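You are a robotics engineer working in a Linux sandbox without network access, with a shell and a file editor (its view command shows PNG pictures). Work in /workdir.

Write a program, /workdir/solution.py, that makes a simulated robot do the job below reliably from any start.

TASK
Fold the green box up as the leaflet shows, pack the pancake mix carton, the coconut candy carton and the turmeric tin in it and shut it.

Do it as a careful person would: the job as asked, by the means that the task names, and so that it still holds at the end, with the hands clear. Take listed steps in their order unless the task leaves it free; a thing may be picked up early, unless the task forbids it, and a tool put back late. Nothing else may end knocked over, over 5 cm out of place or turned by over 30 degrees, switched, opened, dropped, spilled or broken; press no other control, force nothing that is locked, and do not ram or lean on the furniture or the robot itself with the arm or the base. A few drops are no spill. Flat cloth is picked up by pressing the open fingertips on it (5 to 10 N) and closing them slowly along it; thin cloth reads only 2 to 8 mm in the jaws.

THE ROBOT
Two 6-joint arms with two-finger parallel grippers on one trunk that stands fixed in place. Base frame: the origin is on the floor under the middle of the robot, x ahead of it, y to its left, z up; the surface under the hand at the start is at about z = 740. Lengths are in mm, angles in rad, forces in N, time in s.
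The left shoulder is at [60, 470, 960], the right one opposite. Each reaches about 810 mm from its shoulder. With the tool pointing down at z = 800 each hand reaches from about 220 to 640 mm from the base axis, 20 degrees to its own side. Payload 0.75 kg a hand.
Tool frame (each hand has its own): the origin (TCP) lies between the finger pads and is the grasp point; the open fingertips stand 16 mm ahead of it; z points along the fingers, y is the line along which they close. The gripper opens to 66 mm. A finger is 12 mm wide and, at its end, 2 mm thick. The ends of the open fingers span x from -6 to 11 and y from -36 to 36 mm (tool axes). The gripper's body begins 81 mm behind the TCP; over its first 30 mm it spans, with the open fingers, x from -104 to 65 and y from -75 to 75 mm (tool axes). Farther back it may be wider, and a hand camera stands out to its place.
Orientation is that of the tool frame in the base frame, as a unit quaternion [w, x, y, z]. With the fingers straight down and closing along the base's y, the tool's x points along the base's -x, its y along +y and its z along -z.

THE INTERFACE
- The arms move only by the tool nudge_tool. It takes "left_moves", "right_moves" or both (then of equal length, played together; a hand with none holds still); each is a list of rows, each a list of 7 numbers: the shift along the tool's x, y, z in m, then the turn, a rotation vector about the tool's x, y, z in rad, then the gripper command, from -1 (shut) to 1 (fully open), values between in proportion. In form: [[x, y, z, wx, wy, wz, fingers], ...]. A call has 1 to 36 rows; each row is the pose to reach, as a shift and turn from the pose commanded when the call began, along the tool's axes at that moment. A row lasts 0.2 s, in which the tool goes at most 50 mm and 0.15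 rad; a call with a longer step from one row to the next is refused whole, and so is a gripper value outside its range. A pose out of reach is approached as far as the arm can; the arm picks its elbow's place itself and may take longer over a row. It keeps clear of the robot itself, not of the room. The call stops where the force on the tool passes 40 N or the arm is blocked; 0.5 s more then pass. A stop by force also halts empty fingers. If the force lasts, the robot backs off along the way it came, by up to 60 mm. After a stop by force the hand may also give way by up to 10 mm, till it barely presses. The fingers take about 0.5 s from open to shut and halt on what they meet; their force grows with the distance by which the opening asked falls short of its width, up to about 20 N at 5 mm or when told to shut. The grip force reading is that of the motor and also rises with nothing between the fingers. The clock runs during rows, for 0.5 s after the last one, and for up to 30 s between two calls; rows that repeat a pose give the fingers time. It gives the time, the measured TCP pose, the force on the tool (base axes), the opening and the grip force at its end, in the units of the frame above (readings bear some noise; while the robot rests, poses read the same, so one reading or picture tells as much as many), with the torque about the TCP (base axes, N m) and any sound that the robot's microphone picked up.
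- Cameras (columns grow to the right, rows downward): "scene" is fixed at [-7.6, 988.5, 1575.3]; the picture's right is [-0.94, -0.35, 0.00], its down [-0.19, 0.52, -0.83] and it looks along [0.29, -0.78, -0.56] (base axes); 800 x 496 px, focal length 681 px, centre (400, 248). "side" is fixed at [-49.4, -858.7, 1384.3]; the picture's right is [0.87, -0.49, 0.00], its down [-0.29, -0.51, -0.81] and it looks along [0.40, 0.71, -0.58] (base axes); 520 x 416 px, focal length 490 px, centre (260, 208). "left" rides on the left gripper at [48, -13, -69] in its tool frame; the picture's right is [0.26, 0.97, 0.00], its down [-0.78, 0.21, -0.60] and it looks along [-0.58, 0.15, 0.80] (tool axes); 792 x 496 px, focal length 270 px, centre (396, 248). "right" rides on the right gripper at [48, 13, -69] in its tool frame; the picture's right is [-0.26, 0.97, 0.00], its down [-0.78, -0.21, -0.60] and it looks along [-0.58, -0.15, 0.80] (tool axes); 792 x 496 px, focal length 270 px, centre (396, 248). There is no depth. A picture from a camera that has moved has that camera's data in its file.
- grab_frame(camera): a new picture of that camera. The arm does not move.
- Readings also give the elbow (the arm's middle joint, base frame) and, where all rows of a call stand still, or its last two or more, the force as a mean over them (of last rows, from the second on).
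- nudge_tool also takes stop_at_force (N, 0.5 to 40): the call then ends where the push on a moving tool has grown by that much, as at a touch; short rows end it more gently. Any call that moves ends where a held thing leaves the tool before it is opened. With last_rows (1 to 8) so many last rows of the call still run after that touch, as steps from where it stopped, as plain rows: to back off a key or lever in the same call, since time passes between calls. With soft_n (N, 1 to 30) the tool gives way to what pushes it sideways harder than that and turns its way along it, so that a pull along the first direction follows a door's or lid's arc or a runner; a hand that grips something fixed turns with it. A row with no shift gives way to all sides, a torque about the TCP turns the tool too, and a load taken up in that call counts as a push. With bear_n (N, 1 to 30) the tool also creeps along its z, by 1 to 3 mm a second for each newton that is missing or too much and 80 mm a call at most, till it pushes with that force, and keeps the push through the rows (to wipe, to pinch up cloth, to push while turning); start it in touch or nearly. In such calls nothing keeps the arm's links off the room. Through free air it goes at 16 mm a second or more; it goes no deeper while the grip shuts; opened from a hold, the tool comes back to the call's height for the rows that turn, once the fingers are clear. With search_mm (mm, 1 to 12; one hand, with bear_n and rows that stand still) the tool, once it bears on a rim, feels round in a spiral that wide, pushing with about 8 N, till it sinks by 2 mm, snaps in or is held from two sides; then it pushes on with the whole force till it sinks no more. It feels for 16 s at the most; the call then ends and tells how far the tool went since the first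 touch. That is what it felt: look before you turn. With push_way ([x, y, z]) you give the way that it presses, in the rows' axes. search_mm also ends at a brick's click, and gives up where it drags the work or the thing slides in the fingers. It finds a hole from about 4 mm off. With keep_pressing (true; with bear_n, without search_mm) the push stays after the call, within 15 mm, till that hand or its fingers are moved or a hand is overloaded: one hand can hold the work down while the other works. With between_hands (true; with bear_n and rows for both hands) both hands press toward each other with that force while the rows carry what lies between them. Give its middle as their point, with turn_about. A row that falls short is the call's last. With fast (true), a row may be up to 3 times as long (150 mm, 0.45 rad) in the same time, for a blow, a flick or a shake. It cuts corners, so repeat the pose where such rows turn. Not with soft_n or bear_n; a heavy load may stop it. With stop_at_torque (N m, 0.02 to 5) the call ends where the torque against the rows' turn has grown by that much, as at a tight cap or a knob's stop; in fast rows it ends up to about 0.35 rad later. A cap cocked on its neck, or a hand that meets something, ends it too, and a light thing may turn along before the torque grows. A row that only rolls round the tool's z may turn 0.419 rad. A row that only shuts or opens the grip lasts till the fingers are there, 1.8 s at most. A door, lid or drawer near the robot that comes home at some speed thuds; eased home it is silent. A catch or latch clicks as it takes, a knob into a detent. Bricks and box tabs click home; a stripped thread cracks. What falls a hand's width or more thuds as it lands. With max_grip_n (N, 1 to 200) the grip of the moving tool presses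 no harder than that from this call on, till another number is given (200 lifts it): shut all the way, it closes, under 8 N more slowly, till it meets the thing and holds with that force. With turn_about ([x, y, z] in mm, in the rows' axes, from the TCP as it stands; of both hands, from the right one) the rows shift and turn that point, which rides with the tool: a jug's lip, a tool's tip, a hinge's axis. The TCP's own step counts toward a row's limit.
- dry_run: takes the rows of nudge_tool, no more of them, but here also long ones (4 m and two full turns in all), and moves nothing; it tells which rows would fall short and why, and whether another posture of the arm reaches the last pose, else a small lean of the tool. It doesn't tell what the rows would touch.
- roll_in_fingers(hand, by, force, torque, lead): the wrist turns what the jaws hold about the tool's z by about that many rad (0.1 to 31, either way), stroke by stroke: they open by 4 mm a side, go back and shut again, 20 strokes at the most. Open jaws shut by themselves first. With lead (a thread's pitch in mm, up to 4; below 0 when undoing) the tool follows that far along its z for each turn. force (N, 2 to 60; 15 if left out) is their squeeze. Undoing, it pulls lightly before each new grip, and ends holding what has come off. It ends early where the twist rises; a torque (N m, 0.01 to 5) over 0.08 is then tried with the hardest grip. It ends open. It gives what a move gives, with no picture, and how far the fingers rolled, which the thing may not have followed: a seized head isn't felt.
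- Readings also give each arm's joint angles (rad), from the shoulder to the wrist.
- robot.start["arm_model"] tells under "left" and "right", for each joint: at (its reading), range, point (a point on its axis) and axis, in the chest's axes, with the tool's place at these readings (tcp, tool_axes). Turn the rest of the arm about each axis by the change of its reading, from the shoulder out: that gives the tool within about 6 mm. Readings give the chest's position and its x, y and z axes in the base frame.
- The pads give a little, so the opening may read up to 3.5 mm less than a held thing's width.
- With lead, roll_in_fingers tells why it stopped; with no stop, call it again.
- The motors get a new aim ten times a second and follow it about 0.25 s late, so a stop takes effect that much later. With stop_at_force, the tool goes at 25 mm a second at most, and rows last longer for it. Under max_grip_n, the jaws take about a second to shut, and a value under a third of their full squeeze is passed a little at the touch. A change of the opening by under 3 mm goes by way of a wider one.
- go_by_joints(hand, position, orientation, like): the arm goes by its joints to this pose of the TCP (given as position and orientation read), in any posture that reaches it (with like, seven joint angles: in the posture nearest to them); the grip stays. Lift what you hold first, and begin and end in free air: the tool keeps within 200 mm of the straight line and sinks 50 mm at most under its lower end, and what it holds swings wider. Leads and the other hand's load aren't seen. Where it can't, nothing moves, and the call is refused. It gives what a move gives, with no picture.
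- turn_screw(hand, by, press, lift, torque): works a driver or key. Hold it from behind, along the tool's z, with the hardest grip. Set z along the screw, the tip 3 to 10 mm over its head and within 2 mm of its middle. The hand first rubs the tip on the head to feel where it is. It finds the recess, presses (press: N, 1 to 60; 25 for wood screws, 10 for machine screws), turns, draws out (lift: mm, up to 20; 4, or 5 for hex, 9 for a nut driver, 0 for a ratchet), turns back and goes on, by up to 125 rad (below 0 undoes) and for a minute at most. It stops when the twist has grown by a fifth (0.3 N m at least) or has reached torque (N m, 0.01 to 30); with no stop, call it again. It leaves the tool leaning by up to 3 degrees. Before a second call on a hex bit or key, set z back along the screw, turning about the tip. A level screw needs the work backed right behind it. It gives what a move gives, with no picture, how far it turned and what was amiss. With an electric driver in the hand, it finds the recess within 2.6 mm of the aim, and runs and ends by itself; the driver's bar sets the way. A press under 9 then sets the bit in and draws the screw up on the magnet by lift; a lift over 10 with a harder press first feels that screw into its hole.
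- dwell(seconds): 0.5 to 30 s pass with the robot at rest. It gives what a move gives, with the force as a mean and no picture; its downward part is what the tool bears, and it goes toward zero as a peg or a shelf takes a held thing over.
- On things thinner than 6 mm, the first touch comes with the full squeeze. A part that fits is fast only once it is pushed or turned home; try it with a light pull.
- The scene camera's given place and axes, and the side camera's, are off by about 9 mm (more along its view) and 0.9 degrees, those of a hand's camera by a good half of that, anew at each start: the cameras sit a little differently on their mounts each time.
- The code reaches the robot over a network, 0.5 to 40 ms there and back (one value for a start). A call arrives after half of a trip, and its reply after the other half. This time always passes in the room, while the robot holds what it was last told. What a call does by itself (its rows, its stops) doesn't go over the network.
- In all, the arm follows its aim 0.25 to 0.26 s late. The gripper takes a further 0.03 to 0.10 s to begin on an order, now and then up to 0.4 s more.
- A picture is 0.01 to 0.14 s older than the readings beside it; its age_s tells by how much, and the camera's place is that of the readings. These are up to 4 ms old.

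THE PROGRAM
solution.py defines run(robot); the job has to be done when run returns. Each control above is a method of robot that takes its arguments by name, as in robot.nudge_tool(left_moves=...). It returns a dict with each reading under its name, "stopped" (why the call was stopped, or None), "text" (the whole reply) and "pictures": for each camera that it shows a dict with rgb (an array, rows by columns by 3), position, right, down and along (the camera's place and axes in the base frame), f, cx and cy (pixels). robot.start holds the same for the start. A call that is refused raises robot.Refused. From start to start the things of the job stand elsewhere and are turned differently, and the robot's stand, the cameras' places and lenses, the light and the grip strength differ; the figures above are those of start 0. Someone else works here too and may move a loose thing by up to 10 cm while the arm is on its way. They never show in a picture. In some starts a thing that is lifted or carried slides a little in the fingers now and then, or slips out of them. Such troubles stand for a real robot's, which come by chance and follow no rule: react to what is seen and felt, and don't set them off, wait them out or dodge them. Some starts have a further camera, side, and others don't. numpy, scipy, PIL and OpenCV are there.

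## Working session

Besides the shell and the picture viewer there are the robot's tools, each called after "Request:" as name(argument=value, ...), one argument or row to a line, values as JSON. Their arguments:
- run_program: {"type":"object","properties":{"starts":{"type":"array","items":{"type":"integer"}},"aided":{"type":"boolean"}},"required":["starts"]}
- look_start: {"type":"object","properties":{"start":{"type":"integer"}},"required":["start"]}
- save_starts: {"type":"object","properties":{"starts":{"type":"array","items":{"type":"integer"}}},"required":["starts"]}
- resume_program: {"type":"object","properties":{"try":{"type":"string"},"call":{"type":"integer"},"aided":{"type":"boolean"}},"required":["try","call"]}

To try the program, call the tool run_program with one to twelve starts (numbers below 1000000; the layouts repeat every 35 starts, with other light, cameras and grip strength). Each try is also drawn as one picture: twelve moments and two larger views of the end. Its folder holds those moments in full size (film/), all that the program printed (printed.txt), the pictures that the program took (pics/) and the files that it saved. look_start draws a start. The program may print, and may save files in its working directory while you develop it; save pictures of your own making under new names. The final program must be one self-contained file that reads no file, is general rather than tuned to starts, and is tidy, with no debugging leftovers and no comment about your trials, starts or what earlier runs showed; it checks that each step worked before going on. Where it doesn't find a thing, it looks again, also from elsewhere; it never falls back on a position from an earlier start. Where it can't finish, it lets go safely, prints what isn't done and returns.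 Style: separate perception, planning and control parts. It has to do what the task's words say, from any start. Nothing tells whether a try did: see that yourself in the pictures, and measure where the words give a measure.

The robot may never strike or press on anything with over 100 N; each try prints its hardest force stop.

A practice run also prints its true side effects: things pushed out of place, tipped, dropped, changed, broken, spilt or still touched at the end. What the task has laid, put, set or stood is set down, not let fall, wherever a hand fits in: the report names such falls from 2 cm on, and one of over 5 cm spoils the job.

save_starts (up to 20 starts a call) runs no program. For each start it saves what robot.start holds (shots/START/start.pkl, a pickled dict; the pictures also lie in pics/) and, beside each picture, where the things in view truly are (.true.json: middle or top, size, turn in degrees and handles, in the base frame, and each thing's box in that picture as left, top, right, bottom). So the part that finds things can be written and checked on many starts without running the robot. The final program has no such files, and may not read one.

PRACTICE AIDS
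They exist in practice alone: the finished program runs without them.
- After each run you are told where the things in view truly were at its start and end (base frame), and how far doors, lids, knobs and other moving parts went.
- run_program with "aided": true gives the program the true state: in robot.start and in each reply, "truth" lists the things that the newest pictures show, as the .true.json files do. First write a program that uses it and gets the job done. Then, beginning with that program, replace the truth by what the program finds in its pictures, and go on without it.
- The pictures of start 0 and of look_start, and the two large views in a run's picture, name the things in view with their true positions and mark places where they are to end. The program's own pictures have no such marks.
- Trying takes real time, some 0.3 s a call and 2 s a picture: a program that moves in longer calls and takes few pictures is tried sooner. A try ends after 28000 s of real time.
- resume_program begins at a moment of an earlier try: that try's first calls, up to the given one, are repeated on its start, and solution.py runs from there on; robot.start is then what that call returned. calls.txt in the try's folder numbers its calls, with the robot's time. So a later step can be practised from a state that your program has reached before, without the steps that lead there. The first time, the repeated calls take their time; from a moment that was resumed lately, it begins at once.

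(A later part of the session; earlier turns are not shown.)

```bash
cd /workdir; for s in 067_start11 067_start7; do echo "=== $s"; awk '/== near side/{f=1} f' runs/$s/log.txt | grep -v "misfit\|plan \|SEE" | cut -c1-150 | head -14; done; for s in 3 5 9 13 16 20 25; do echo "=== $s"; awk '/== far side/{f=1} /== front|ear \(/{f=0} f' runs/067_start$s/log.txt | grep "caught\|levered\|==\|deep\|held" | cut -c1-130 | sed 's/front=1 //; s/top=1 //'; done
```

```text
=== 067_start11
== near side left -76 30 1 pin [-105.    1.    1.] [ 0.08  0.64 -0.77]
  caught [381.  28.] 161 fs=92 ffe=-30 fbe=-24 tip [ 48.  -11.4] w60 [ 7. 15.] [-1. -4. 23.]
  levered [382.  28.] 161 ns=8 nfe=46 fs=92 ffe=-30 fbe=-24 tip [45.4 12.3] w50 [ 8. -0.] [-0. -3. 21.]
  caught [382.  28.] 161 ns=1 nfe=17 fs=92 ffe=-30 fbe=-24 tip [ 44.5 -10.7] w58 [ 8. 16.] [-0. -3. 22.]
  levered [383.  28.] 161 ns=5 nfe=78 fs=92 ffe=-30 fbe=-24 tip [ 4.1 42.9] w33 [-1. -2.] [-0. -2. 20.]
  caught [383.  28.] 161 ns=6 nfe=50 fs=92 ffe=-30 fbe=-24 tip [24.8 -6.2] w34 [-4.  9.] [-1. -2. 20.]
  levered [382.  29.] 161 ns=4 nfe=42 fs=92 ffe=-30 fbe=-24 tip [-13.5  49.7] w0 [ 0. -3.] [-1.  0. 19.]
  caught [382.  29.] 161 ns=5 nfe=52 fs=92 ffe=-30 fbe=-24 tip [23.6 -5.4] w31 [-6.  9.] [-0. -0. 20.]
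  levered [381.  29.] 161 ns=3 nfe=43 fs=92 ffe=-30 fbe=-24 tip [-11.6  49.8] w0 [-0. -2.] [-1.  1. 18.]
  caught [381.  29.] 161 ns=5 nfe=52 fs=91 ffe=-30 fbe=-24 tip [22.8 -6.8] w36 [-7. 11.] [-0.  1. 20.]
  levered [381.  30.] 161 ns=3 nfe=43 fs=91 ffe=-30 fbe=-24 tip [-12.7  49.1] w0 [ 1. -3.] [ 0.  2. 18.]
  caught [381.  30.] 161 ns=5 nfe=52 fs=91 ffe=-30 fbe=-24 tip [24.3 -5.7] w31 [-5.  9.] [-1.  0. 20.]
  levered [380.  30.] 161 ns=4 nfe=44 fs=91 ffe=-30 fbe=-24 tip [-13.5  51.4] w0 [ 0. -2.] [-0.  1. 20.]
  caught [380.  30.] 161 ns=4 nfe=52 fs=91 ffe=-30 fbe=-24 tip [22.3 -6.4] w34 [-5.  9.] [-1.  1. 25.]
=== 067_start7
== near side left -76 30 1 pin [-120.    1.    1.] [ 0.1   0.64 -0.77]
  caught [393.  16.] 172 top=1 fs=86 ffe=-9 fbe=-11 tip [ 48.  -10.9] w62 [ 6. 15.] [-0. -0. 23.]
  levered [394.  16.] 171 top=1 ns=10 nfe=42 fs=86 ffe=-9 fbe=-11 tip [46.2 14.3] w48 [ 9. -1.] [-0. -0. 22.]
  caught [394.  16.] 172 top=1 nfe=15 fs=86 ffe=-9 fbe=-11 tip [ 45.  -10.7] w59 [1. 9.] [-0. -2. 22.]
  levered [394.  15.] 172 top=1 ns=6 nfe=82 fs=86 ffe=-9 fbe=-11 tip [-1.4 45.6] w24 [-2. -2.] [-0. -1. 20.]
  caught [394.  15.] 172 ns=6 nfe=42 fs=86 ffe=-9 fbe=-11 tip [39.  -9.6] w52 [ 1. 14.] [-0. -1. 22.]
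  levered [394.  16.] 172 ns=6 nfe=80 fs=86 ffe=-9 fbe=-11 tip [-0.4 44.4] w21 [ 0. -2.] [ 1. -1. 22.]
  caught [394.  16.] 172 ns=4 nfe=44 fs=86 ffe=-9 fbe=-11 tip [38.9 -8.5] w50 [-1. 11.] [ 0. -1. 22.]
  levered [393.  16.] 171 ns=5 nfe=45 fs=86 ffe=-9 fbe=-11 tip [-10.1  48.9] w0 [ 1. -1.] [ 1.  0. 20.]
  caught [393.  16.] 171 ns=5 nfe=45 fs=86 ffe=-9 fbe=-10 tip [40.2 -8.3] w49 [ 0. 10.] [ 1. -1. 22.]
  levered [393.  16.] 171 ns=4 nfe=46 fs=86 ffe=-9 fbe=-10 tip [-8.  47.7] w3 [-1. -2.] [ 1. -0. 20.]
  caught [393.  16.] 171 ns=4 nfe=45 fs=86 ffe=-9 fbe=-10 tip [40.4 -9.4] w50 [ 0. 12.] [-0. -1. 22.]
  levered [392.  17.] 171 ns=6 nfe=82 fs=86 ffe=-9 fbe=-10 tip [-3.1 46.1] w12 [ 1. -2.] [ 1.  0. 21.]
stopped: stopped in row 1 (right hand): the force on the tool passed its limit at 40 N (the readings are from after the stop); the commanded pose is n
=== 3
== far side right -76 30 1 pin [-90.   1.   1.] [ 0.63 -0.4  -0.67]
  caught [397.  16.] 175 tip [49.4 -0.2] w15 [7. 6.] [ 0.  1. 19.]
  levered [389.  17.] 172 fs=1 tip [26.1 29.5] w0 [ 3. -2.] [ 1.  0. 18.]
  caught [387.  18.] 171  tip [48.9  0.3] w12 [3. 3.] [-0.  1. 19.]
  levered [380.  19.] 167  tip [24.5 27.7] w0 [ 4. -0.] [ 0. -0. 18.]
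  caught [378.  21.] 166  tip [50.1  0.1] w14 [4. 4.] [ 0.  0. 19.]
  levered [371.  25.] 162 fs=1 fbe=1 tip [25.6 27.8] w0 [ 2. -3.] [-0. -0. 18.]
  caught [369.  27.] 161 fs=2 tip [50.7  0.2] w17 [4. 5.] [ 1.  1. 19.]
  levered [364.  32.] 157 ns=1 fs=14 fbe=40 tip [43.1 27.8] w13 [ 6. -4.] [-1.  2. 18.]
  caught [364.  33.] 156 ns=1 fs=3 fbe=2 tip [49.7  0.4] w25 [5. 7.] [ 0.  1. 19.]
  levered [361.  38.] 153 ns=1 fs=6 fbe=23 tip [ 9.3 51.2] w13 [ 1. -2.] [-0. -0. 18.]
  deep [353.  45.] 151 ns=1 fs=6 fbe=23 tip [38.7  9.3] w0 [-1.  1.] [ 1. -1. 17.]
  deep [351.  46.] 151 ns=1 fs=7 fbe=23 tip [51.2  6.8] w19 [9. 1.] [-3.  3. 24.]
  deep [351.  45.] 151 ns=1 fs=3 fbe=23 tip [21.9  5.8] w0 [-0.  2.] [-3.  2. 22.]
== far side right -76 30 1 pin [-90.   1.   1.] [ 0.62 -0.41 -0.67]
  deep [391.  21.] 166 ns=1 fs=7 fbe=22 fw=1 tip [50.4  0.3] w29 [8. 1.] [-1. -0. 23.]
held tip [-33.  18.] r,u 37.6 -1.4 F [ 6. 21.] ang 153.5 [1. 2.]
== near side left -76 30 1 pin [-120.    1.    1.] [ 0.11  0.63 -0.77]
  caught [399.  15.] 169 fs=91 ffe=-29 fbe=-23 fw=1 tip [50.5 -0.7] w48 [11. 15.] [ 1. -4. 23.]
  levered [401.  14.] 169 ns=14 nfe=42 fs=91 ffe=-29 fbe=-23 fw=1 tip [44.  29.4] w35 [10. -0.] [ 2.  0. 21.]
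  caught [403.  13.] 169 ns=2 nfe=12 fs=91 ffe=-29 fbe=-23 fw=1 tip [48.3 -0.6] w41 [12. 16.] [ 3. -2. 23.]
  levered [403.  13.] 169 ns=48 nfe=65 fs=91 ffe=-29 fbe=-23 fw=1 tip [13.6 51.3] w31 [ 4. -0.] [ 2. -3. 23.]
  deep [403.  13.] 169 ns=40 nfe=30 fs=91 ffe=-29 fbe=-23 fw=1 tip [34.4 10.3] w20 [6. 6.] [ 2. -2. 22.]
stopped: stopped in row 6 (left hand): the held thing left the tool; the commanded pose is now the measured one [array([-3.2,  0.4
held tip [-31.   16.9] r,u 35.3 -0.8 F [ 9. 11.] ang 152.8 [-0.  3.]
=== 5
== far side right -76 30 1 pin [-90.   1.   1.] [ 0.61 -0.42 -0.67]
  caught [380.  16.] 172 tip [49.4 -0.6] w16 [5. 4.] [-1.  0. 24.]
  levered [376.  16.] 170 fs=16 fbe=46 tip [41.1 33.5] w16 [11. -3.] [ 0.  1. 24.]
  caught [375.  16.] 170 fs=4 tip [48.7 -0.2] w23 [5. 6.] [-1.  2. 24.]
  levered [372.  17.] 167 fs=9 fbe=23 tip [ 0.4 49.9] w4 [ 2. -2.] [-1. -0. 24.]
  deep [370.  17.] 167 fs=14 fbe=23 tip [49.1  5. ] w22 [9. 3.] [-0.  1. 24.]
held tip [-32.1  17.3] r,u 36.4 -1.0 F [ 4. 18.] ang 153.3 [-1.  2.]
== near side left -76 30 1 pin [-120.    1.    1.] [ 0.09  0.64 -0.77]
  caught [380.  16.] 169 fs=91 ffe=-28 fbe=-23 tip [48.5 -0.1] w46 [11. 16.] [-0. -4. 20.]
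  levered [383.  15.] 168 ns=9 nfe=36 fs=91 ffe=-28 fbe=-23 tip [44.8 26. ] w34 [10. -1.] [ 3. -2. 20.]
  caught [384.  14.] 168 nfe=11 fs=91 ffe=-28 fbe=-23 tip [47.9  0. ] w47 [12. 16.] [ 2. -2. 21.]
  levered [385.  13.] 168 ns=52 nfe=65 fs=91 ffe=-28 fbe=-23 tip [10.6 50.6] w34 [ 5. -0.] [ 1. -4. 20.]
  deep [385.  14.] 168 ns=49 nfe=32 fs=91 ffe=-28 fbe=-23 tip [27.5 16.3] w15 [4. 4.] [ 3. -1. 19.]
stopped: stopped in row 7 (left hand): the held thing left the tool; the commanded pose is now the measured one [array([-0.5, -0.2
held tip [-35.5  18.3] r,u 39.9 -1.0 F [12. 16.] ang 154.2 [3. 2.]
=== 9
== far side right -76 30 1 pin [-90.   1.   1.] [ 0.61 -0.42 -0.67]
  caught [386.  15.] 168  tip [50.4  4.2] w14 [ 8. 12.] [ 2. -1. 23.]
  levered [379.  16.] 165 fs=16 fbe=41 tip [42.5 35.6] w14 [ 9. -2.] [-0.  1. 24.]
  caught [379.  16.] 165  tip [49.8  4. ] w16 [4. 9.] [ 1. -0. 23.]
  levered [374.  17.] 162 fs=11 fbe=22 tip [ 0.2 53. ] w0 [ 2. -1.] [-0.  1. 23.]
  deep [373.  17.] 162 fs=15 fbe=22 tip [49.7  6.7] w28 [6. 2.] [-1.  1. 23.]
held tip [-30.3  19.9] r,u 35.9 -4.8 F [ 4. 28.] ang 154.2 [-1.  3.]
== near side left -76 30 1 pin [-120.    1.    1.] [ 0.1   0.63 -0.77]
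  caught [396.  16.] 171 fs=92 ffe=-31 fbe=-24 tip [51.1 -1. ] w50 [12. 16.] [ 0. -2. 18.]
  levered [400.  14.] 170 ns=9 nfe=37 fs=92 ffe=-31 fbe=-24 tip [47.4 24.7] w37 [10. -1.] [ 4.  1. 17.]
  caught [400.  14.] 170 nfe=13 fs=92 ffe=-31 fbe=-24 tip [49.3 -0.9] w47 [ 9. 13.] [ 2. -2. 22.]
stopped: stopped in row 7 (left hand): the held thing left the tool; the commanded pose is now the measured one [array([-1.7, -0.2
  levered [404.  11.] 170 ns=46 nfe=58 fs=92 ffe=-31 fbe=-24 tip [18.1 48.8] w30 [8. 2.] [ 6. -1. 21.]
  deep [404.  11.] 170 ns=21 nfe=26 fs=92 ffe=-31 fbe=-24 tip [46.6  4.3] w33 [8. 4.] [ 6.  1. 22.]
held tip [-33.9  17.8] r,u 38.2 -1.0 F [11. 15.] ang 153.8 [-1. -0.]
=== 13
== far side right -76 30 1 pin [-90.   1.   1.] [ 0.63 -0.4  -0.67]
  caught [400.  24.] 175 tip [50.3  1.9] w15 [5. 6.] [-1.  1. 18.]
  levered [387.  25.] 171 ns=1 fbe=3 tip [31.8 31.9] w0 [ 5. -1.] [ 0.  1. 17.]
  caught [387.  25.] 171 ns=1 fs=1 fbe=1 tip [49.8  1.8] w20 [5. 6.] [-0.  0. 22.]
  levered [382.  27.] 168 ns=1 fs=18 fbe=45 tip [41.1 33.1] w20 [11. -4.] [-1.  0. 22.]
  deep [375.  27.] 166 ns=1 fs=5 fbe=17 tip [51.7  4.1] w19 [5. 0.] [-1.  0. 21.]
held tip [-22.9  27.5] r,u 35.7 -2.1 F [ 9. 25.] ang 133.2 [-2.  1.]
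== near side left -76 30 1 pin [-120.    1.    1.] [ 0.1   0.64 -0.77]
  caught [390.  14.] 173 nfe=1 fs=78 ffe=-1 fbe=-16 tip [ 46.3 -12.1] w62 [ 7. 12.] [-0. -3. 22.]
  levered [391.  14.] 172 ns=12 nfe=43 fs=78 ffe=-1 fbe=-16 tip [44.1 14.7] w49 [ 8. -1.] [ 2. -0. 20.]
  caught [391.  14.] 173 ns=1 nfe=18 fs=78 ffe=-1 fbe=-16 tip [ 43.1 -11.4] w59 [ 4. 13.] [-1. -5. 23.]
  levered [391.  14.] 172 ns=6 nfe=79 fs=78 ffe=-1 fbe=-16 tip [-0.6 43.4] w25 [ 1. -2.] [-1. -3. 23.]
  caught [391.  14.] 173 ns=4 nfe=41 fs=78 ffe=-1 fbe=-16 tip [ 37.5 -10.8] w54 [0. 9.] [ 1. -2. 23.]
  levered [390.  16.] 172 ns=6 nfe=83 fs=78 ffe=-1 fbe=-16 tip [-2.8 44.4] w20 [-0. -1.] [ 2.  1. 22.]
  deep [393.  13.] 173 ns=6 nfe=44 fs=78 ffe=-1 fbe=-16 tip [51.6  1.7] w39 [8. 1.] [ 3.  1. 22.]
held tip [-35.4  16.4] r,u -17.7 34.8 F [1. 1.] ang 38.2 [1. 0.]
== near side left -76 30 1 pin [-120.    1.    1.] [ 0.1   0.64 -0.77]
  deep [393.  15.] 172 ns=69 nfe=32 fs=78 ffe=-1 fbe=-16 tip [14.5 25.8] w5 [3. 4.] [-2. -4. 23.]
held tip [-35.8  18.1] r,u 40.2 -0.5 F [10. 14.] ang 153.9 [-2.  1.]
=== 16
== far side right -76 30 1 pin [-90.   1.   1.] [ 0.62 -0.41 -0.67]
  caught [404.  14.] 168  tip [48.6  1.9] w17 [6. 9.] [-1.  0. 20.]
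  levered [398.  15.] 165 fs=13 fbe=37 tip [43.3 28.1] w16 [10. -4.] [-1. -0. 22.]
  caught [398.  15.] 165  tip [47.8  1.9] w17 [ 4. 10.] [-0. -0. 20.]
  levered [391.  16.] 161 fs=9 fbe=22 tip [ 3.3 48.4] w0 [ 3. -1.] [ 0. -1. 21.]
  deep [390.  16.] 161 fs=12 fbe=22 tip [48.4  4.6] w28 [4. 3.] [-2.  0. 20.]
held tip [-32.   18.4] r,u 36.8 -3.2 F [ 4. 24.] ang 155.1 [-1.  2.]
== near side left -76 30 1 pin [-120.    1.    1.] [ 0.11  0.63 -0.77]
  caught [403.  15.] 168 fs=92 ffe=-33 fbe=-28 tip [50.5 -0.8] w55 [12. 19.] [-1. -2. 23.]
  levered [406.  14.] 168 ns=9 nfe=36 fs=92 ffe=-33 fbe=-28 tip [46.7 26.4] w45 [12. -0.] [ 2. -2. 21.]
  caught [407.  13.] 168 nfe=12 fs=92 ffe=-33 fbe=-28 tip [49.8 -0.9] w55 [12. 18.] [ 1. -2. 22.]
  levered [408.  13.] 168 ns=20 nfe=78 fs=92 ffe=-33 fbe=-28 tip [ 6.  51.3] w35 [ 0. -2.] [-0. -4. 23.]
  deep [411.  11.] 169 ns=21 nfe=39 fs=92 ffe=-33 fbe=-28 tip [47.2  3. ] w41 [8. 3.] [ 3. -1. 21.]
held tip [-37.3  18.7] r,u 41.7 -1.3 F [13. 17.] ang 155.2 [-1. -2.]
=== 20
== far side right -76 30 1 pin [-90.   1.   1.] [ 0.62 -0.41 -0.67]
  caught [402.  14.] 165  tip [50.7  2.5] w14 [6. 9.] [ 0.  0. 22.]
  levered [395.  15.] 162 fs=16 fbe=44 tip [43.6 33.6] w14 [10. -4.] [-1.  0. 21.]
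  caught [395.  15.] 162  tip [50.4  2.2] w15 [ 4. 11.] [-0.  0. 22.]
  levered [389.  16.] 159 fs=10 fbe=21 tip [ 2.9 50.9] w0 [ 2. -1.] [-0.  0. 21.]
  deep [388.  16.] 158 fs=12 fbe=21 tip [50.3  3.6] w30 [5. 3.] [-0.  0. 22.]
held tip [-30.7  18.2] r,u 35.5 -3.3 F [ 5. 24.] ang 154.6 [-2.  1.]
== near side left -76 30 1 pin [-120.    1.    1.] [ 0.11  0.63 -0.77]
  caught [400.  16.] 166 fs=92 ffe=-32 fbe=-27 tip [52.3 -0.5] w61 [13. 21.] [-1. -4. 18.]
  levered [404.  14.] 166 ns=10 nfe=40 fs=92 ffe=-32 fbe=-27 tip [48.6 27.4] w44 [10. -0.] [ 2. -2. 18.]
  caught [404.  14.] 166 nfe=7 fs=92 ffe=-32 fbe=-27 tip [51.5 -0.4] w57 [12. 17.] [ 1. -2. 19.]
  levered [407.  13.] 166 ns=51 nfe=66 fs=92 ffe=-32 fbe=-27 tip [14.4 51.8] w34 [6. 2.] [ 4. -0. 17.]
  deep [407.  13.] 166 ns=46 nfe=32 fs=92 ffe=-32 fbe=-27 tip [31.9 13.7] w17 [7. 5.] [ 6.  3. 21.]
stopped: stopped in row 7 (left hand): the held thing left the tool; the commanded pose is now the measured one [array([0. , 2.5, 
held tip [-30.6  17.8] r,u 35.4 -2.3 F [11. 14.] ang 153.6 [-2.  1.]
=== 25
== far side right -76 30 1 pin [-90.   1.   1.] [ 0.62 -0.41 -0.67]
  caught [394.  11.] 170  tip [50.4  0.9] w18 [6. 4.] [ 0.  2. 23.]
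  levered [389.  11.] 167 fs=16 fbe=45 tip [43.8 33. ] w18 [11. -3.] [-1.  1. 24.]
  caught [388.  11.] 167 fs=2 tip [51.6  0.7] w21 [ 4. 10.] [-0. -0. 23.]
  levered [384.  12.] 165 fs=13 fbe=25 tip [ 4.8 53. ] w8 [ 3. -1.] [-0.  0. 23.]
  deep [383.  12.] 164 fs=18 fbe=25 tip [48.9  5.1] w28 [7. 4.] [-1.  1. 23.]
held tip [-33.6  18.1] r,u 38.1 -1.8 F [ 2. 22.] ang 154.4 [-1.  0.]
== near side left -76 30 1 pin [-120.    1.    1.] [ 0.1   0.64 -0.77]
  caught [395.  19.] 172 fs=92 ffe=-31 fbe=-24 tip [51.3 -0.2] w46 [11. 14.] [-2. -2. 20.]
  levered [397.  18.] 170 ns=9 nfe=41 fs=92 ffe=-31 fbe=-24 tip [48.7 26.3] w39 [10. -0.] [ 2. -1. 18.]
  caught [397.  18.] 170 nfe=15 fs=92 ffe=-31 fbe=-24 tip [51.3 -0.1] w46 [10. 12.] [ 2. -1. 19.]
stopped: stopped in row 9 (left hand): the held thing left the tool; the commanded pose is now the measured one [array([-2.5,  1.7
  levered [404.  15.] 170 ns=45 nfe=55 fs=91 ffe=-31 fbe=-24 tip [22.6 46.3] w29 [8. 3.] [ 4. -1. 18.]
  deep [404.  14.] 170 ns=21 nfe=23 fs=91 ffe=-31 fbe=-24 tip [45.7  0.4] w34 [8. 6.] [ 9.  2. 20.]
held tip [-32.6  16.8] r,u 36.7 -0.8 F [13. 14.] ang 154.1 [-0. -1.]
```

```bash
cd /workdir; grep -h "^survey" runs/067_start*/log.txt; sed -n '/^def rank/,/^def plan_precrease/p' src/c_planning.py | head -250
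```

```text
survey 3130 [498.  35.] edge 332.0 leaflet [748.  24.]
survey 3146 [447.  83.] edge 280.0 leaflet [660. 104.]
survey 2376 [373.  43.] edge 192.0 leaflet [584. -48.]
survey 2749 [423.  -0.] edge 232.0 leaflet [660.  20.]
survey 2731 [369. -60.] edge 180.0 leaflet [608. -44.]
survey 2995 [416. 112.] edge 224.0 leaflet [616. -88.]
survey 2485 [353.  50.] edge 188.0 leaflet [544. -20.]
survey 2985 [454. 100.] edge 284.0 leaflet [640. -20.]
survey 2223 [338.  32.] edge 208.0 leaflet [560.  32.]
def rank(arm, options, avoid=(), count=1):
    """The options (cost, way points, anything) that suit the arm best and keep clear, with cost and swept balls.

    avoid lists balls, the distance wanted from them and whether the fingertips may touch them.
    """
    best = []
    for cost, ways, option in sorted(options, key=lambda o: o[0]):
        limit = best[-1][0] if len(best) == count else 40.0
        if cost >= limit:
            break
        swept = sweep(arm, ways)
        if swept and cost + swept[0] < limit:
            cost, balls = cost + swept[0], swept[1]
            for obstacle, wanted, touching in avoid:
                if cost < limit:
                    cost += tightness(gap(balls[:, TIP_BALLS * touching:].reshape(-1, 4), obstacle), wanted)
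            if cost < limit:
                best = sorted(best + [(cost, option, balls.reshape(-1, 4))], key=lambda o: o[0])[:count]
    return best


def best_of(plans, what):
    """Of plans (cost, ...), the cheapest, without its cost."""
    if not plans:
        raise Failed(f"no arm posture was found for {what}")
    plan = min(plans, key=lambda p: p[0])
    print("  plan", what, round(plan[0], 1))  # DEBUG
    return plan[1:]


def looking_pose(side, x, y, z, ahead, inward, roll):
    """A hand's pose for a picture: its fingers lean ahead and inward, and its camera is rolled inward."""
    along = unit((ahead, -inward * side, -1))
    toward = np.array([-np.cos(roll), np.sin(roll) * side, 0])
    toward = unit(toward - along * (toward @ along))
    return pose((x, y * side, z), np.array([toward, np.cross(along, toward), along]).T)


HIGH_LOOKS = [(380, 300, 980, 0.6, 0.0, 0.0), (330, 360, 980, 0.12, 0.0, 0.0)]
INNER_LOOKS = [(330, 40, 860, 0.3, 0.5, 1.2), (440, 50, 825, 0.5, 0.5, 2.2), (310, 20, 825, 0.1, 0.7, -0.4),
               (400, 70, 815, 0.2, 0.3, -1.3)]
OUTER_LOOKS = [(400, 300, 835, 0.0, 0.1, 1.5), (440, 310, 815, 0.4, -0.1, 1.9), (350, 280, 820, -0.1, 0.7, 1.2),
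               (320, 290, 880, 0.3, 0.6, 0.5)]


def plan_route(arm, start, end, width, obstacles):
    """Joint angles that lead from start to end around some balls, and the least distance on the way."""
    def distance(q):
        balls = arm_balls(arm, q, width)
        return min(gap(balls, obstacles), room_gap(arm.tool(q)) + 10, (balls[:, 2] - balls[:, 3]).min() - TABLE_Z - 12)

    def aside(q, rise, back):
        T = arm.tool(q)
        return arm.joints(pose(rise * Z + back * unit((arm.shoulder - T[:3, 3]) * (1, 1, 0))) @ T, q)

    wanted = min(28.0, distance(start) - 1, distance(end) - 1)
    best = (-np.inf, None)
    for rise, back in sorted(product((0, 45, 90, 150, 220), (0, 50, 110, 190)), key=sum):
        corners = [start, aside(start, rise, back), aside(end, rise, back), end]
        corners = [q for q in corners if q is not None]
        path = [a + (b - a) * share for a, b in zip(corners, corners[1:]) if np.abs(b - a).max() > 1e-4
                for share in np.linspace(0, 1, int(np.abs((b - a) / ROW_TURNS).max()) + 2)[1:]] or [end]
        least = min(map(distance, path))
        if least >= wanted:
            return path, np.inf
        best = max(best, (least, path), key=lambda b: b[0])
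    return best[::-1]


def leaning(arm, point, tilt, heading=0.0, spin=0.0):
    """A tool orientation that leans toward the arm's shoulder, or by heading degrees beside it."""
    toward = turn(Z * rad(heading)) @ unit((arm.shoulder - point) * (1, 1, 0))
    upright = np.array([toward, np.cross(-Z, toward), -Z]).T
    return turn(np.cross(Z, toward) * rad(tilt)) @ upright @ turn(Z * rad(spin))


def fingertips(point, R, width=0.0):
    """The way point that sets the lowest corner of the fingertips on a point."""
    corners = TIP + np.array([(x, y, 0) for x in (-TIP_HALF, 0, TIP_HALF) for y in (-width / 2 - 1, 0, width / 2 + 1)])
    heights = corners @ R[2]
    tip = corners[heights < heights.min() + 0.3].mean(axis=0)
    return Way(pose(point - R @ tip, R), width, at=tip)


def pin_options(arm, spots, shift=(0, 0, 0)):
    """Ways in which the shut fingertips may press on one of the spots (cost, point), and drag it by a shift."""
    options = []
    for (cost, point), tilt, heading, spin in product(spots, (10, 20, 30, 40, 48), (-50, -25, 0, 25, 50), (0, 90, -90)):
        way = fingertips(point, leaning(arm, point, tilt, heading, spin))
        ways = [way, way.shifted(shift)] if np.any(shift) else [way]
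        options.append((cost + (tilt / 30) ** 2 + abs(heading) / 60 + abs(spin) / 200, ways, way))
    return options


def standing_balls(box, without=()):
    """Balls on the panels that do not lie flat."""
    return card_balls(box, [n for n, T in box.frames().items() if T[2, 2] < 0.985 and n not in without])


def plan_glance(arm, box, stance, obstacles):
    """A way point from which the hand's camera sees a panel's free edge slantwise, or None."""
    stance = Stance(Box(box.place), stance.name, stance.along, stance.lean, stance.flip)
    out, _, up = apply(inverse(stance.frame), card_balls(box, family(stance.name))[:, :3]).max(axis=0)
    options = [((105 - abs(aside)) / 12 + rise / 50, [way], way) for aside, rise in product((-105, -85, -65, 65, 85, 105), (45, 70))
               for way in [stance.way(stance.MIDDLE, out + aside, up + rise, 0)]]
    best = rank(arm, options, [(obstacles, 30, 0)])
    return best[0][1] if best and best[0][0] < 12 else None


def holding_way(stance, angle, up, inward=0.0):
    """The outer finger, told to shut, bears on the edge of a panel at some degrees, with its tip so high."""
    way = stance.way(stance.OUTER, stance.edge(angle)[0] + 5 - inward, up, SCOOP, push=polar(-2, angle))
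    return Way(way.T, 0.0, way.push, way.at)


def edge_way(stance, angle, radius, above, width):
    """The same hold on a panel's edge, but with the hand turning along with the panel."""
    way = stance.way(stance.OUTER, *polar(radius, angle, -above), SCOOP + angle, width, polar(-2, angle))
    return Way(way.T, 0.0, way.push, way.at)


def bending_ways(stance, angles):
    """The outer fingertip lies under the lid's end, at some angles."""
    return [stance.way(stance.OUTER, *polar(stance.length - 24, a, 9 - a / 14), RAMP + a / 4) for a in angles]


def levering_ways(stance, low, steps):
    """The outer finger, told to shut, carries an ear up by its outer edge, and then the side by that ear.

    Each step gives the side's and the ear's degrees.
    """
    ways = []
    for side, ear in steps:
        along, above = polar(EAR_LEVER, ear)
        out, up = polar(stance.length, side, -above)
        shift = stance.frame[:3, 1] * np.sign(stance.along) * (along - EAR_LEVER)
        way = stance.way(stance.OUTER, out + 1 - side / 8, up + low, SCOOP).shifted(shift, -2 * stance.frame[:3, 0])
        ways.append(Way(way.T, 0.0, way.push, way.at))
    return ways


def over_ways(stance, angles):
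    """The outer fingertip pushes a raised panel over through some angles."""
    return [stance.way(stance.OUTER, *polar(stance.length - 10, a, CARD / 2), SCOOP / 2, AJAR, polar(5, a + 90))
            for a in angles]


def sweeping_ways(stance, rolls):
    """The outer fingertip holds a side upright while the wrist rolls by some degrees, so that the other finger sweeps the ear outward."""
    R = stance.way(stance.OUTER, 0, 0, 0).T[:3, :3]
    inward, endward = -stance.frame[:3, 0], stance.frame[:3, 1] * np.sign(stance.along)
    sense, tip = np.sign(np.cross(inward, endward) @ R[:, 2]), TIP + Y * stance.flip * 24
    ways = []
    for roll in rolls:
        rolled = R @ turn(Z * sense * rad(roll))
        point = apply(stance.frame, (5 + 6 * np.sin(rad(roll)), 0, stance.length - 12))
        ways.append(Way(pose(point - rolled @ tip, rolled), 48.0, 4 * inward, tip))
    return ways


def ear_stance(box, stance):
    """Of a stance near one end of a side, the like one at that end's ear."""
    return Stance(box, stance.name, np.sign(stance.along) * (EAR_HINGE + EAR_LEVER), stance.lean, stance.flip)


def plan_fold(arms, box, name, final, obstacles):
    """Which hand folds a panel over, its stance, and how the other holds the panel's parent down."""
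    standing = standing_balls(box, family(name))
    moving = np.vstack([card_balls(box.folded({name: rad(a)}), family(name)) for a in np.linspace(45, final, 4)])
    plans, eared = [], "side" in name
    for worker in HANDS:
        options = []
        for along, lean, flip in product((-76, 76) if eared else (-35, 0, 35), range(-40, 41, 10), (1, -1)):
            if eared and along * lean > 0:
                continue
            stance = Stance(box, name, along, lean, flip)
            ways = [stance.way(stance.OUTER, stance.length + 8, up, SCOOP) for up in (-CARD / 2, 60)]
            ways += over_ways(stance, (90, final))
            if eared:
                ways = levering_ways(ear_stance(box, stance), 0, LEVER_STEPS[::10]) + ways + sweeping_ways(stance, (45, 90))
            options.append(((lean / 18) ** 2 + abs(along) / 150, ways, stance))
        for cost, stance, swept in rank(arms[worker], options, [(standing, 8, 0), (obstacles, 15, 0)], 8):
            line = 14 * np.sign(stance.along) * eared
            spots = [((v / 12) ** 2 + (out + 70) ** 2 / 700, apply(stance.frame, (out, line + v, CARD / 2)))
                     for out in (-75, -90, -105, -120) for v in (-15, 0, 15) if not eared or v * line <= 0]
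            avoid = [(swept, 24, 0), (moving, 10, 0), (standing, 10, 0), (obstacles, 15, 0)]
            for more, pin, _ in rank(arms[other(worker)], pin_options(arms[other(worker)], spots), avoid):
                plans.append((cost + more, worker, stance, pin))
    return best_of(plans, "the " + name)


def plan_pin(arm, box, spots, avoid):
    """How a hand best presses on one of some spots of the flat blank, the first of them for choice."""
    spots = [(k / 2, apply(box.place, (x, y, CARD))) for k, (x, y) in enumerate(spots)]
    return best_of(rank(arm, pin_options(arm, spots), avoid), "holding the box")[0]


def plan_precrease(arms, box, name, obstacles):
```

```bash
cd /workdir; awk '/== front/{f=1} f' runs/067_start13/log.txt | grep -v "misfit\|plan " | cut -c1-200 | head -50; grep -n "STATE" runs/067_start13/log.txt | cut -c1-200 | head -20
```

```text
== front 0 1 pin [-0. 45.  3.] [ 0.21  0.27 -0.94]
  SEE k33  [0.7 0.3] -0.2 ~ns 83:+12
  caught [389.   7.] 179 ns=83 nfe=87 nbe=90 fs=78 ffe=88 fbe=89 tip [56.8 -1.6] w45 [12. 15.] [ 1.  0. 20.]
  tipped [389.   7.] 179 front=10 top=53 inner=21 ns=83 nfe=87 nbe=90 fs=78 ffe=88 fbe=89 tip [14.3 40.2] w3 [ 3. -1.] [ 1. -1. 21.]
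  SEE k34  [1.5 1.5] -0.3 top 22:+1 ~ns 83:+12
  deep [389.   7.] 179 top=40 inner=15 ns=83 nfe=87 nbe=90 fs=78 ffe=88 fbe=89 tip [26.5 19.6] w12 [3. 3.] [ 1. -2. 21.]
  raised [389.   7.] 179 front=20 top=48 inner=16 ns=83 nfe=87 nbe=90 fs=78 ffe=88 fbe=89 tip [13.9 25.8] w3 [ 8. -2.] [ 0. -2. 22.]
  SEE k35  [1.9 0.6] -0.1 top 48:+9 ~inner 16:-12 ~ns 83:+12
curled tip [13.1 31.2] r,u 32.8 8.2 F [ 8. -1.] ang 53.2 [-1. -2.]
  SEE k36  [0.4 1.5] -0.4 front 13:+0 top 24:-2 ~ns 83:+12
inner [88. 30.] w0 F [1. 1.] [13, 24, 7, 83, 78, 87, 88] [389.   7.]
inner [46. 62.] w36 F [ 4. -2.] [35, 42, 12, 83, 78, 87, 88] [389.   7.]
inner [21. 67.] w44 F [5. 4.] [48, 56, 16, 83, 78, 87, 88] [389.   7.]
inner [-4. 68.] w44 F [3. 4.] [67, 62, 16, 83, 78, 87, 88] [389.   7.]
inner [-30.  62.] w42 F [2. 8.] [89, 61, 17, 83, 80, 96, 106] [389.   7.]
inner [-38.  55.] w40 F [12. 17.] [91, 60, 33, 84, 85, 98, 111] [389.   7.]
inner [-37.  51.] w36 F [10. 21.] [91, 43, 60, 84, 86, 102, 109] [389.   7.]
inner [-20.  28.] w21 F [3. 7.] [89, 60, 97, 87, 87, 90, 90] [389.   6.]
stopped: stopped in row 1 (left hand): the held thing left the tool; the commanded pose is now the measured one [array([ 1. , -2.2,  1.6]), array([-0.2,  0.5,  6.3])]
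inner [-10.  26.] w9 F [ 2. 10.] [90, 60, 119, 88, 88, 90, 90] [390.   7.]
snap 8.1
pushed [ 1.  -2.1 17.2] front=90 top=60 inner=120 ns=88 
pushed [ 2.1 -3.7 32.5] front=90 top=61 inner=119 ns=88 
seated front=48 top=37 inner=86 ns=91 n
stopped: stopped in row 3 (left hand): the force on the tool passed its limit at 46 N (the readings are from after the stop); the commanded pose is now the measured one [array([-0.7,  1.8,  5.2]), arr
Trouble with folding the front wall: stopped in row 3 (left hand): the force on the tool passed its limit at 46 N (the readings are from after the stop); the commanded pose is now the measured one
  SEE k37  [3.6 0.1] -0.6 front 45:-9 top 34:-10 inner 70:+21
STATE t838 [385.   2.] 178 {'front': 36, 'top': 24, 'inner': 91, 'ns': 95, 'nfe': 87, 'nbe': 91, 'fs': 83, 'ffe': 89, 'fbe': 91}
== front 0 1 pin [ 0. 45.  3.] [ 0.21  0.27 -0.94]
inner [10. 55.] w39 F [3. 5.] [39, 38, 79, 91, 79, 87, 89] [388.   2.]
inner [-28.  53.] w39 F [10. 12.] [79, 34, 77, 91, 92, 89, 140] [388.   2.]
inner [-37.  52.] w41 F [12. 18.] [86, 29, 76, 91, 92, 89, 142] [388.   2.]
inner [-38.  51.] w38 F [14. 23.] [90, 8, 96, 91, 92, 90, 142] [389.   2.]
inner [-38.  51.] w37 F [12. 26.] [91, -2, 105, 90, 92, 109, 141] [389.   2.]
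inner [-39.  51.] w37 F [ 8. 26.] [91, -2, 105, 90, 92, 112, 141] [389.   2.]
stopped: stopped in row 7 (left hand): the force on the tool passed its limit at 48 N (the readings are from after the stop); the commanded pose is now the measured one [array([-0.5,  0.5,  1.8]), arr
Trouble with folding the front wall: stopped in row 7 (left hand): the force on the tool passed its limit at 48 N (the readings are from after the stop); the commanded pose is now the measured one
  SEE k38 BAD [ 3.3 -0.7] -0.0 front 52:-8 top 18:+78 inner 70:+18
STATE t881 [387.  -1.] 178 {'front': 52, 'top': 18, 'inner': 70, 'ns': 95, 'nfe': 87, 'nbe': 91, 'fs': 83, 'ffe': 89, 'fbe': 91}
== front 0 1 pin [ 0. 45.  3.] [ 0.21  0.27 -0.94]
inner [ 6. 68.] w45 F [2. 2.] [52, 20, 75, 90, 78, 87, 88] [387.   0.]
inner [-27.  61.] w43 F [ 2. -1.] [78, 21, 79, 90, 79, 89, 97] [387.   0.]
inner [-40.  52.] w42 F [ 7. 13.] [91, 21, 79, 89, 85, 114, 117] [387.   0.]
inner [-40.  51.] w39 F [12. 20.] [92, 15, 87, 89, 86, 131, 117] [387.   0.]
inner [-39.  51.] w38 F [ 9. 24.] [92, 12, 91, 90, 86, 131, 116] [388.   0.]
inner [-39.  51.] w37 F [ 6. 24.] [91, 11, 93, 90, 86, 130, 115] [388.   0.]
stopped: stopped in row 8 (left hand): the force on the tool passed its limit at 51 N (the readings are from after the stop); the commanded pose is now the measured one [array([1.2, 0.5, 0.4]), array(
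Trouble with folding the front wall: stopped in row 8 (left hand): the force on the tool passed its limit at 51 N (the readings are from after the stop); the commanded pose is now the measured one
  SEE k39 BAD [ 3.1 -0.9] 0.1 front 52:+4 top 18:+74 inner 70:+18
STATE t924 [385.  -3.] 178 {'front': 52, 'top': 18, 'inner': 70, 'ns': 95, 'nfe': 87, 'nbe': 91, 'fs': 83, 'ffe': 89, 'fbe': 91}
33:STATE t149 [401.  22.] 175 {}
57:STATE t270 [369.  29.] 164 {'fs': 83, 'ffe': -21, 'fbe': -21}
62:STATE t291 [389.  14.] 172 {'fs': 83, 'ffe': -21, 'fbe': -21}
90:STATE t489 [393.  14.] 172 {'ns': 38, 'nfe': -21, 'nbe': -21, 'fs': 83, 'ffe': -21, 'fbe': -21}
106:STATE t543 [394.  16.] 171 {'ns': 95, 'nfe': -21, 'nbe': -21, 'fs': 83, 'ffe': -21, 'fbe': -21}
111:STATE t564 [396.   9.] 174 {'ns': 95, 'nfe': -21, 'nbe': -21, 'fs': 83, 'ffe': -21, 'fbe': -21}
125:STATE t632 [398.   9.] 174 {'ns': 95, 'nfe': 87, 'nbe': -21, 'fs': 83, 'ffe': 89, 'fbe': -21}
130:STATE t646 [389.   7.] 178 {'ns': 95, 'nfe': 87, 'nbe': -21, 'fs': 83, 'ffe': 89, 'fbe': -21}
144:STATE t715 [390.   9.] 178 {'ns': 95, 'nfe': 87, 'nbe': 91, 'fs': 83, 'ffe': 89, 'fbe': 91}
179:STATE t838 [385.   2.] 178 {'front': 36, 'top': 24, 'inner': 91, 'ns': 95, 'nfe': 87, 'nbe': 91, 'fs': 83, 'ffe': 89, 'fbe': 91}
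193:STATE t881 [387.  -1.] 178 {'front': 52, 'top': 18, 'inner': 70, 'ns': 95, 'nfe': 87, 'nbe': 91, 'fs': 83, 'ffe': 89, 'fbe': 91}
207:STATE t924 [385.  -3.] 178 {'front': 52, 'top': 18, 'inner': 70, 'ns': 95, 'nfe': 87, 'nbe': 91, 'fs': 83, 'ffe': 89, 'fbe': 91}
```

```bash
cd /workdir; cat tools/st.py; cat src/d_control.py | sed -n 1,225p
```

```text
"st.py run start t0 t1 hand: fingertip in the box frame for saved states"
import sys,os,glob,pickle; sys.path[:0]=['/workdir','/workdir/tools']; os.environ['MOCK']='1'
import numpy as np, solution as S, common
def states(run,t0,t1):
    ts=[float(l.split()[1]) for l in open('/workdir/runs/%s/calls.txt'%run) if 'nudge' in l]
    J=pickle.load(open('/workdir/runs/%s/job.pkl'%run,'rb')); loc=[pickle.load(open(f,'rb')) for f in sorted(glob.glob('/workdir/runs/%s/k*loc.pkl'%run))]
    vals=loc[0]['views'][0]['values']
    for t in ts:
        if t0<=t<=t1:
            for f in glob.glob('/workdir/tmp/st/%.1f*'%t):
                d=pickle.load(open(f,'rb'))
                if np.allclose(d['left']['values'],vals): yield t,d,min(loc,key=lambda l:abs(l['extra']['t']-t))['extra']; break
if __name__=='__main__':
    h=sys.argv[4]; A=S.Arm(h,common.start(0)); C=S.Calibration(A)
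    for t,d,e in states(sys.argv[1],float(sys.argv[2]),float(sys.argv[3])):
        C.values=d[h]['values']; T=S.inverse(e['place'])@C.tool(d[h]['q'])
        print(t,np.round(S.apply(T,S.TIP),1),'w',d[h]['width'],'F',np.round(d[h]['force']@e['place'][:3,:3]))

# =====================================================================================
# CONTROL: the two hands
# =====================================================================================

class Hand:
    """One arm's state: what it was told, what it reads, and how far its joints trail."""

    STIFFNESS = np.array([230.0, 230.0, 230.0, 115.0, 115.0, 60.0]) * 1000

    def __init__(self, name, start):
        self.name = name
        self.arm = Arm(name, start)
        self.calibration = Calibration(self.arm)
        self.read(start)
        self.told = self.aim = self.q = np.array(start["arm_model"][name]["at"])[Arm.JOINTS]
        self.way = np.zeros(6)
        self.strain = np.zeros(6)
        self.grip = 66.0
        self.trail = {1: np.array([-.003, -.009, -.007, -.005, -.002, -.005]),
                      -1: np.array([.003, .0048, .003, .005, .007, .005])}

    def read(self, reply):
        q = np.array(reply[self.name + "_joint angles"])[Arm.JOINTS]
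        tcp = self.arm.tool(q)[:3, 3]
        J = self.arm.levers(q, tcp)
        self.q = q + J @ np.linalg.solve(J.T @ J + 1e5 * np.eye(3), reply[self.name + "_position"] - tcp)
        self.force = np.array(reply[self.name + "_wrist_force"])
        self.moment = np.array(reply[self.name + "_moment"])
        self.width = reply[self.name + "_grip_width"]

    @property
    def pose(self):
        """Where the tool truly is."""
        return self.calibration.tool(self.q)

    @property
    def goal(self):
        """Where the tool was last sent."""
        return self.calibration.tool(self.aim)

    def restart_from(self, way):
        """Let the next path begin at a way point, so that the joints take up their friction as from there."""
        self.aim = self.calibration.joints(way.T, self.aim)

    def strain_for(self, q, way):
        """How far beyond their places the joints have to be told, to exert a way point's force."""
        return self.arm.levers(q, apply(self.arm.tool(q), way.at)) @ way.push / self.STIFFNESS

    def give(self, at, force):
        """How far a point of the tool yields to a force."""
        levers = self.arm.levers(self.q, apply(self.arm.tool(self.q), at))
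        return levers.T @ (levers @ force / self.STIFFNESS)

    def trail_scale(self, q, way):
        """A shoulder that lifts trails in proportion to the weight that it bears."""
        scale = np.ones(6)
        if way[1] < 0:
            scale[1] = max(self.arm.weight_torques(q)[1], 2.0)
        return scale

    def expected_trail(self, q, way):
        return np.where(way > 0, self.trail[1], np.where(way < 0, self.trail[-1], 0)) * self.trail_scale(q, way)

    def learn_trail(self, joints):
        """Take in how far the given joints trail after a move through free air."""
        seen = (self.q - self.told) / self.trail_scale(self.q, self.way)
        for j in np.flatnonzero(joints):
            self.trail[self.way[j]][j] += 0.35 * (seen[j] - self.trail[self.way[j]][j])


class Hands:
    """Moves the hands along paths of true poses, making up for the joints' friction."""

    def __init__(self, robot):
        self.robot = robot
        self.hand = {name: Hand(name, robot.start) for name in HANDS}
        self.mounts, self.heard = {}, ""

    def __getitem__(self, name):
        return self.hand[name]

    def look(self, camera):
        picture = self.robot.grab_frame(camera=camera)["pictures"][camera]
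        if camera in HANDS:
            return View(picture, self[camera].calibration, self[camera].q)
        return View(picture, mount=self.mounts.get(camera))

    def move(self, paths, step=25.0, free=True, **options):
        """Play paths (hand: list of poses or way points) together, way point by way point."""
        paths = {h: [w if isinstance(w, Way) else Way(w) for w in path] for h, path in paths.items()}
        count = max(len(path) for path in paths.values())
        now = {h: (self[h].goal, self[h].aim, self[h].grip, self[h].strain) for h in paths}
        rows = {h: [] for h in paths}
        for k in range(count):
            targets = {h: path[min(k, len(path) - 1)] for h, path in paths.items()}
            gaps = np.array([apart(now[h][0], targets[h].T) for h in paths])
            pieces = int(max(gaps[:, 0].max() / step, gaps[:, 1].max() / min(0.1, step / 120))) + 1
            for h, way in targets.items():
                start, q, grip_was, strain_was = now[h]
                grip = grip_was if way.grip is None else way.grip
                for share in np.arange(1, pieces + 1) / pieces:
                    q = self[h].calibration.joints(blend(start, way.T, share), q)
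                    if q is None:
                        raise Failed(f"the {h} hand cannot reach {np.round(way.T[:3, 3])}")
                    strain = strain_was + (self[h].strain_for(q, way) - strain_was) * share
                    rows[h].append((q, grip_was + (grip - grip_was) * share, strain))
                now[h] = (way.T, q, grip, strain)
        return self.play(rows, free, **options)

    def balls(self, name):
        return arm_balls(self[name].arm, self[name].q, self[name].grip)

    def go(self, name, way, obstacles):
        """Go to a way point through free air, around some balls and the other arm."""
        hand = self[name]
        way = way if isinstance(way, Way) else Way(way)
        grip = hand.grip if way.grip is None else way.grip
        q = hand.calibration.joints(way.T)
        if q is None:
            raise Failed(f"the {name} hand cannot reach {np.round(way.T[:3, 3])}")
        path, least = plan_route(hand.arm, hand.aim, q, max(grip, hand.grip),
                                 np.vstack([obstacles, self.balls(other(name))]))
        if least < 4:
            raise Failed(f"the {name} hand has no free way to {np.round(way.T[:3, 3])}")
        return self.play({name: [(q, grip, np.zeros(6)) for q in path]})

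    def set_grip(self, name, widths, force):
        """Move the fingers alone, one opening a row, with no more than some force."""
        return self.send({name: [(self[name].told, width) for width in widths]}, max_grip_n=force)

    def play(self, rows, free=True, slew=1.0, **options):
        """Send rows of joint angles, openings and strains, each joint told ahead by what it will trail."""
        orders, travel = {}, {}
        for h, path in rows.items():
            hand = self[h]
            orders[h], travel[h], loose, mark = [], np.zeros(6), hand.told - hand.strain, hand.aim.copy()
            lead = loose - hand.aim
            for q, grip, strain in path:
                change = q - mark
                moves = np.abs(change) > np.where(change * hand.way > 0, 0.0, 0.0015)
                way = np.where(moves, np.sign(change), hand.way)
                travel[h] = np.where(way == hand.way, travel[h], 0) + np.abs(change) * moves
                loose = np.where(moves, q - hand.expected_trail(q, way), loose)
                mark, hand.way = np.where(moves, q, mark), way
                lead = lead + np.clip(loose - q - lead, -slew, slew)
                orders[h].append((q + lead + strain, grip))
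            hand.aim, hand.strain = path[-1][0], path[-1][2]
        reply = self.send(orders, **options)
        if free and not reply["stopped"]:
            for h in rows:
                if not self[h].strain.any():
                    self[h].learn_trail((travel[h] > 0.03) & (self[h].way != 0))
        return reply

    def send(self, orders, **options):
        """Turn orders into the robot's rows, in as many calls as it takes."""
        orders = {h: [(np.clip(q, *(self[h].arm.limits + (0.003, -0.003)).T), grip) for q, grip in rows] for h, rows in orders.items()}
        names = list(orders)
        last = {h: self[h].told for h in names}
        steps = []
        for k in range(len(orders[names[0]])):
            gaps = np.array([apart(self[h].arm.tool(last[h]), self[h].arm.tool(orders[h][k][0])) for h in names])
            pieces = int(max(gaps[:, 0].max() / 46, gaps[:, 1].max() / 0.135)) + 1
            for i in range(1, pieces + 1):
                steps.append({h: (last[h] + (orders[h][k][0] - last[h]) * i / pieces, orders[h][k][1]) for h in names})
            last = {h: orders[h][k][0] for h in names}
        while steps:
            batch, moves = steps[:36], {}
            for h in batch[0]:
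                back = inverse(self[h].arm.tool(self[h].told))
                shifts = [(back @ self[h].arm.tool(s[h][0]), s[h][1]) for s in batch]
                moves[h + "_moves"] = [[*map(float, D[:3, 3] / 1000), *map(float, turn_vector(D[:3, :3])),
                                        float(np.clip(grip / 33 - 1, -1, 1))] for D, grip in shifts]
                self[h].told, self[h].grip = batch[-1][h]
            reply = self.robot.nudge_tool(**moves, **options)
            self.take(reply)
            why = reply["stopped"] or ("a pose was out of reach" if "out of reach" in reply["text"] else "")
            if why:
                print("stopped:", why, [self[h].force for h in HANDS])  # DEBUG
                holding = {h: (self[h].told, self[h].grip) for h in HANDS}
                for hand in self.hand.values():
                    hand.told = hand.q
                if "held thing left" in why:
                    done = int(re.search(r"row (\d+)", why)[1]) if "row" in why else len(batch)
                    rest = [holding | step for step in steps[min(done, len(steps) - 1):]]
                    return self.send({h: [step[h] for step in rest] for h in HANDS}, **options)
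                for hand in self.hand.values():
                    hand.aim, hand.way, hand.strain = hand.q, np.zeros(6), np.zeros(6)
                raise Stopped(why)
            steps = steps[36:]
        return reply

    def dwell(self, seconds):
        self.take(self.robot.dwell(seconds=seconds))

    def take(self, reply):
        self.reply = reply
        for hand in self.hand.values():
            hand.read(reply)
        for line in reply["text"].split("\n"):
            if "sound" in line or "click" in line or "heard" in line:
                self.heard += line + "\n"
                print("HEARD", line)  # DEBUG

    def settle(self, *names, within=0.8):
        """Take out what is left between goal and reading, in free air."""
        for _ in range(3):
            orders = {}
            for h in names:
                hand = self[h]
                distance, angle = apart(hand.pose, hand.goal)
                if distance > within or angle > 0.015:
                    miss = hand.aim - hand.q
                    moves = np.abs(miss) > np.array([.001, .001, .0015, .004, .003, .008])
                    way = np.where(moves, np.sign(miss), hand.way)
                    told = np.where(way == hand.way, hand.told + miss * moves,
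                                    hand.aim - 0.9 * hand.expected_trail(hand.aim, way))
                    hand.way = way
                    orders[h] = [(told, hand.grip)]
            if not orders:
                return
            self.send(orders)
```

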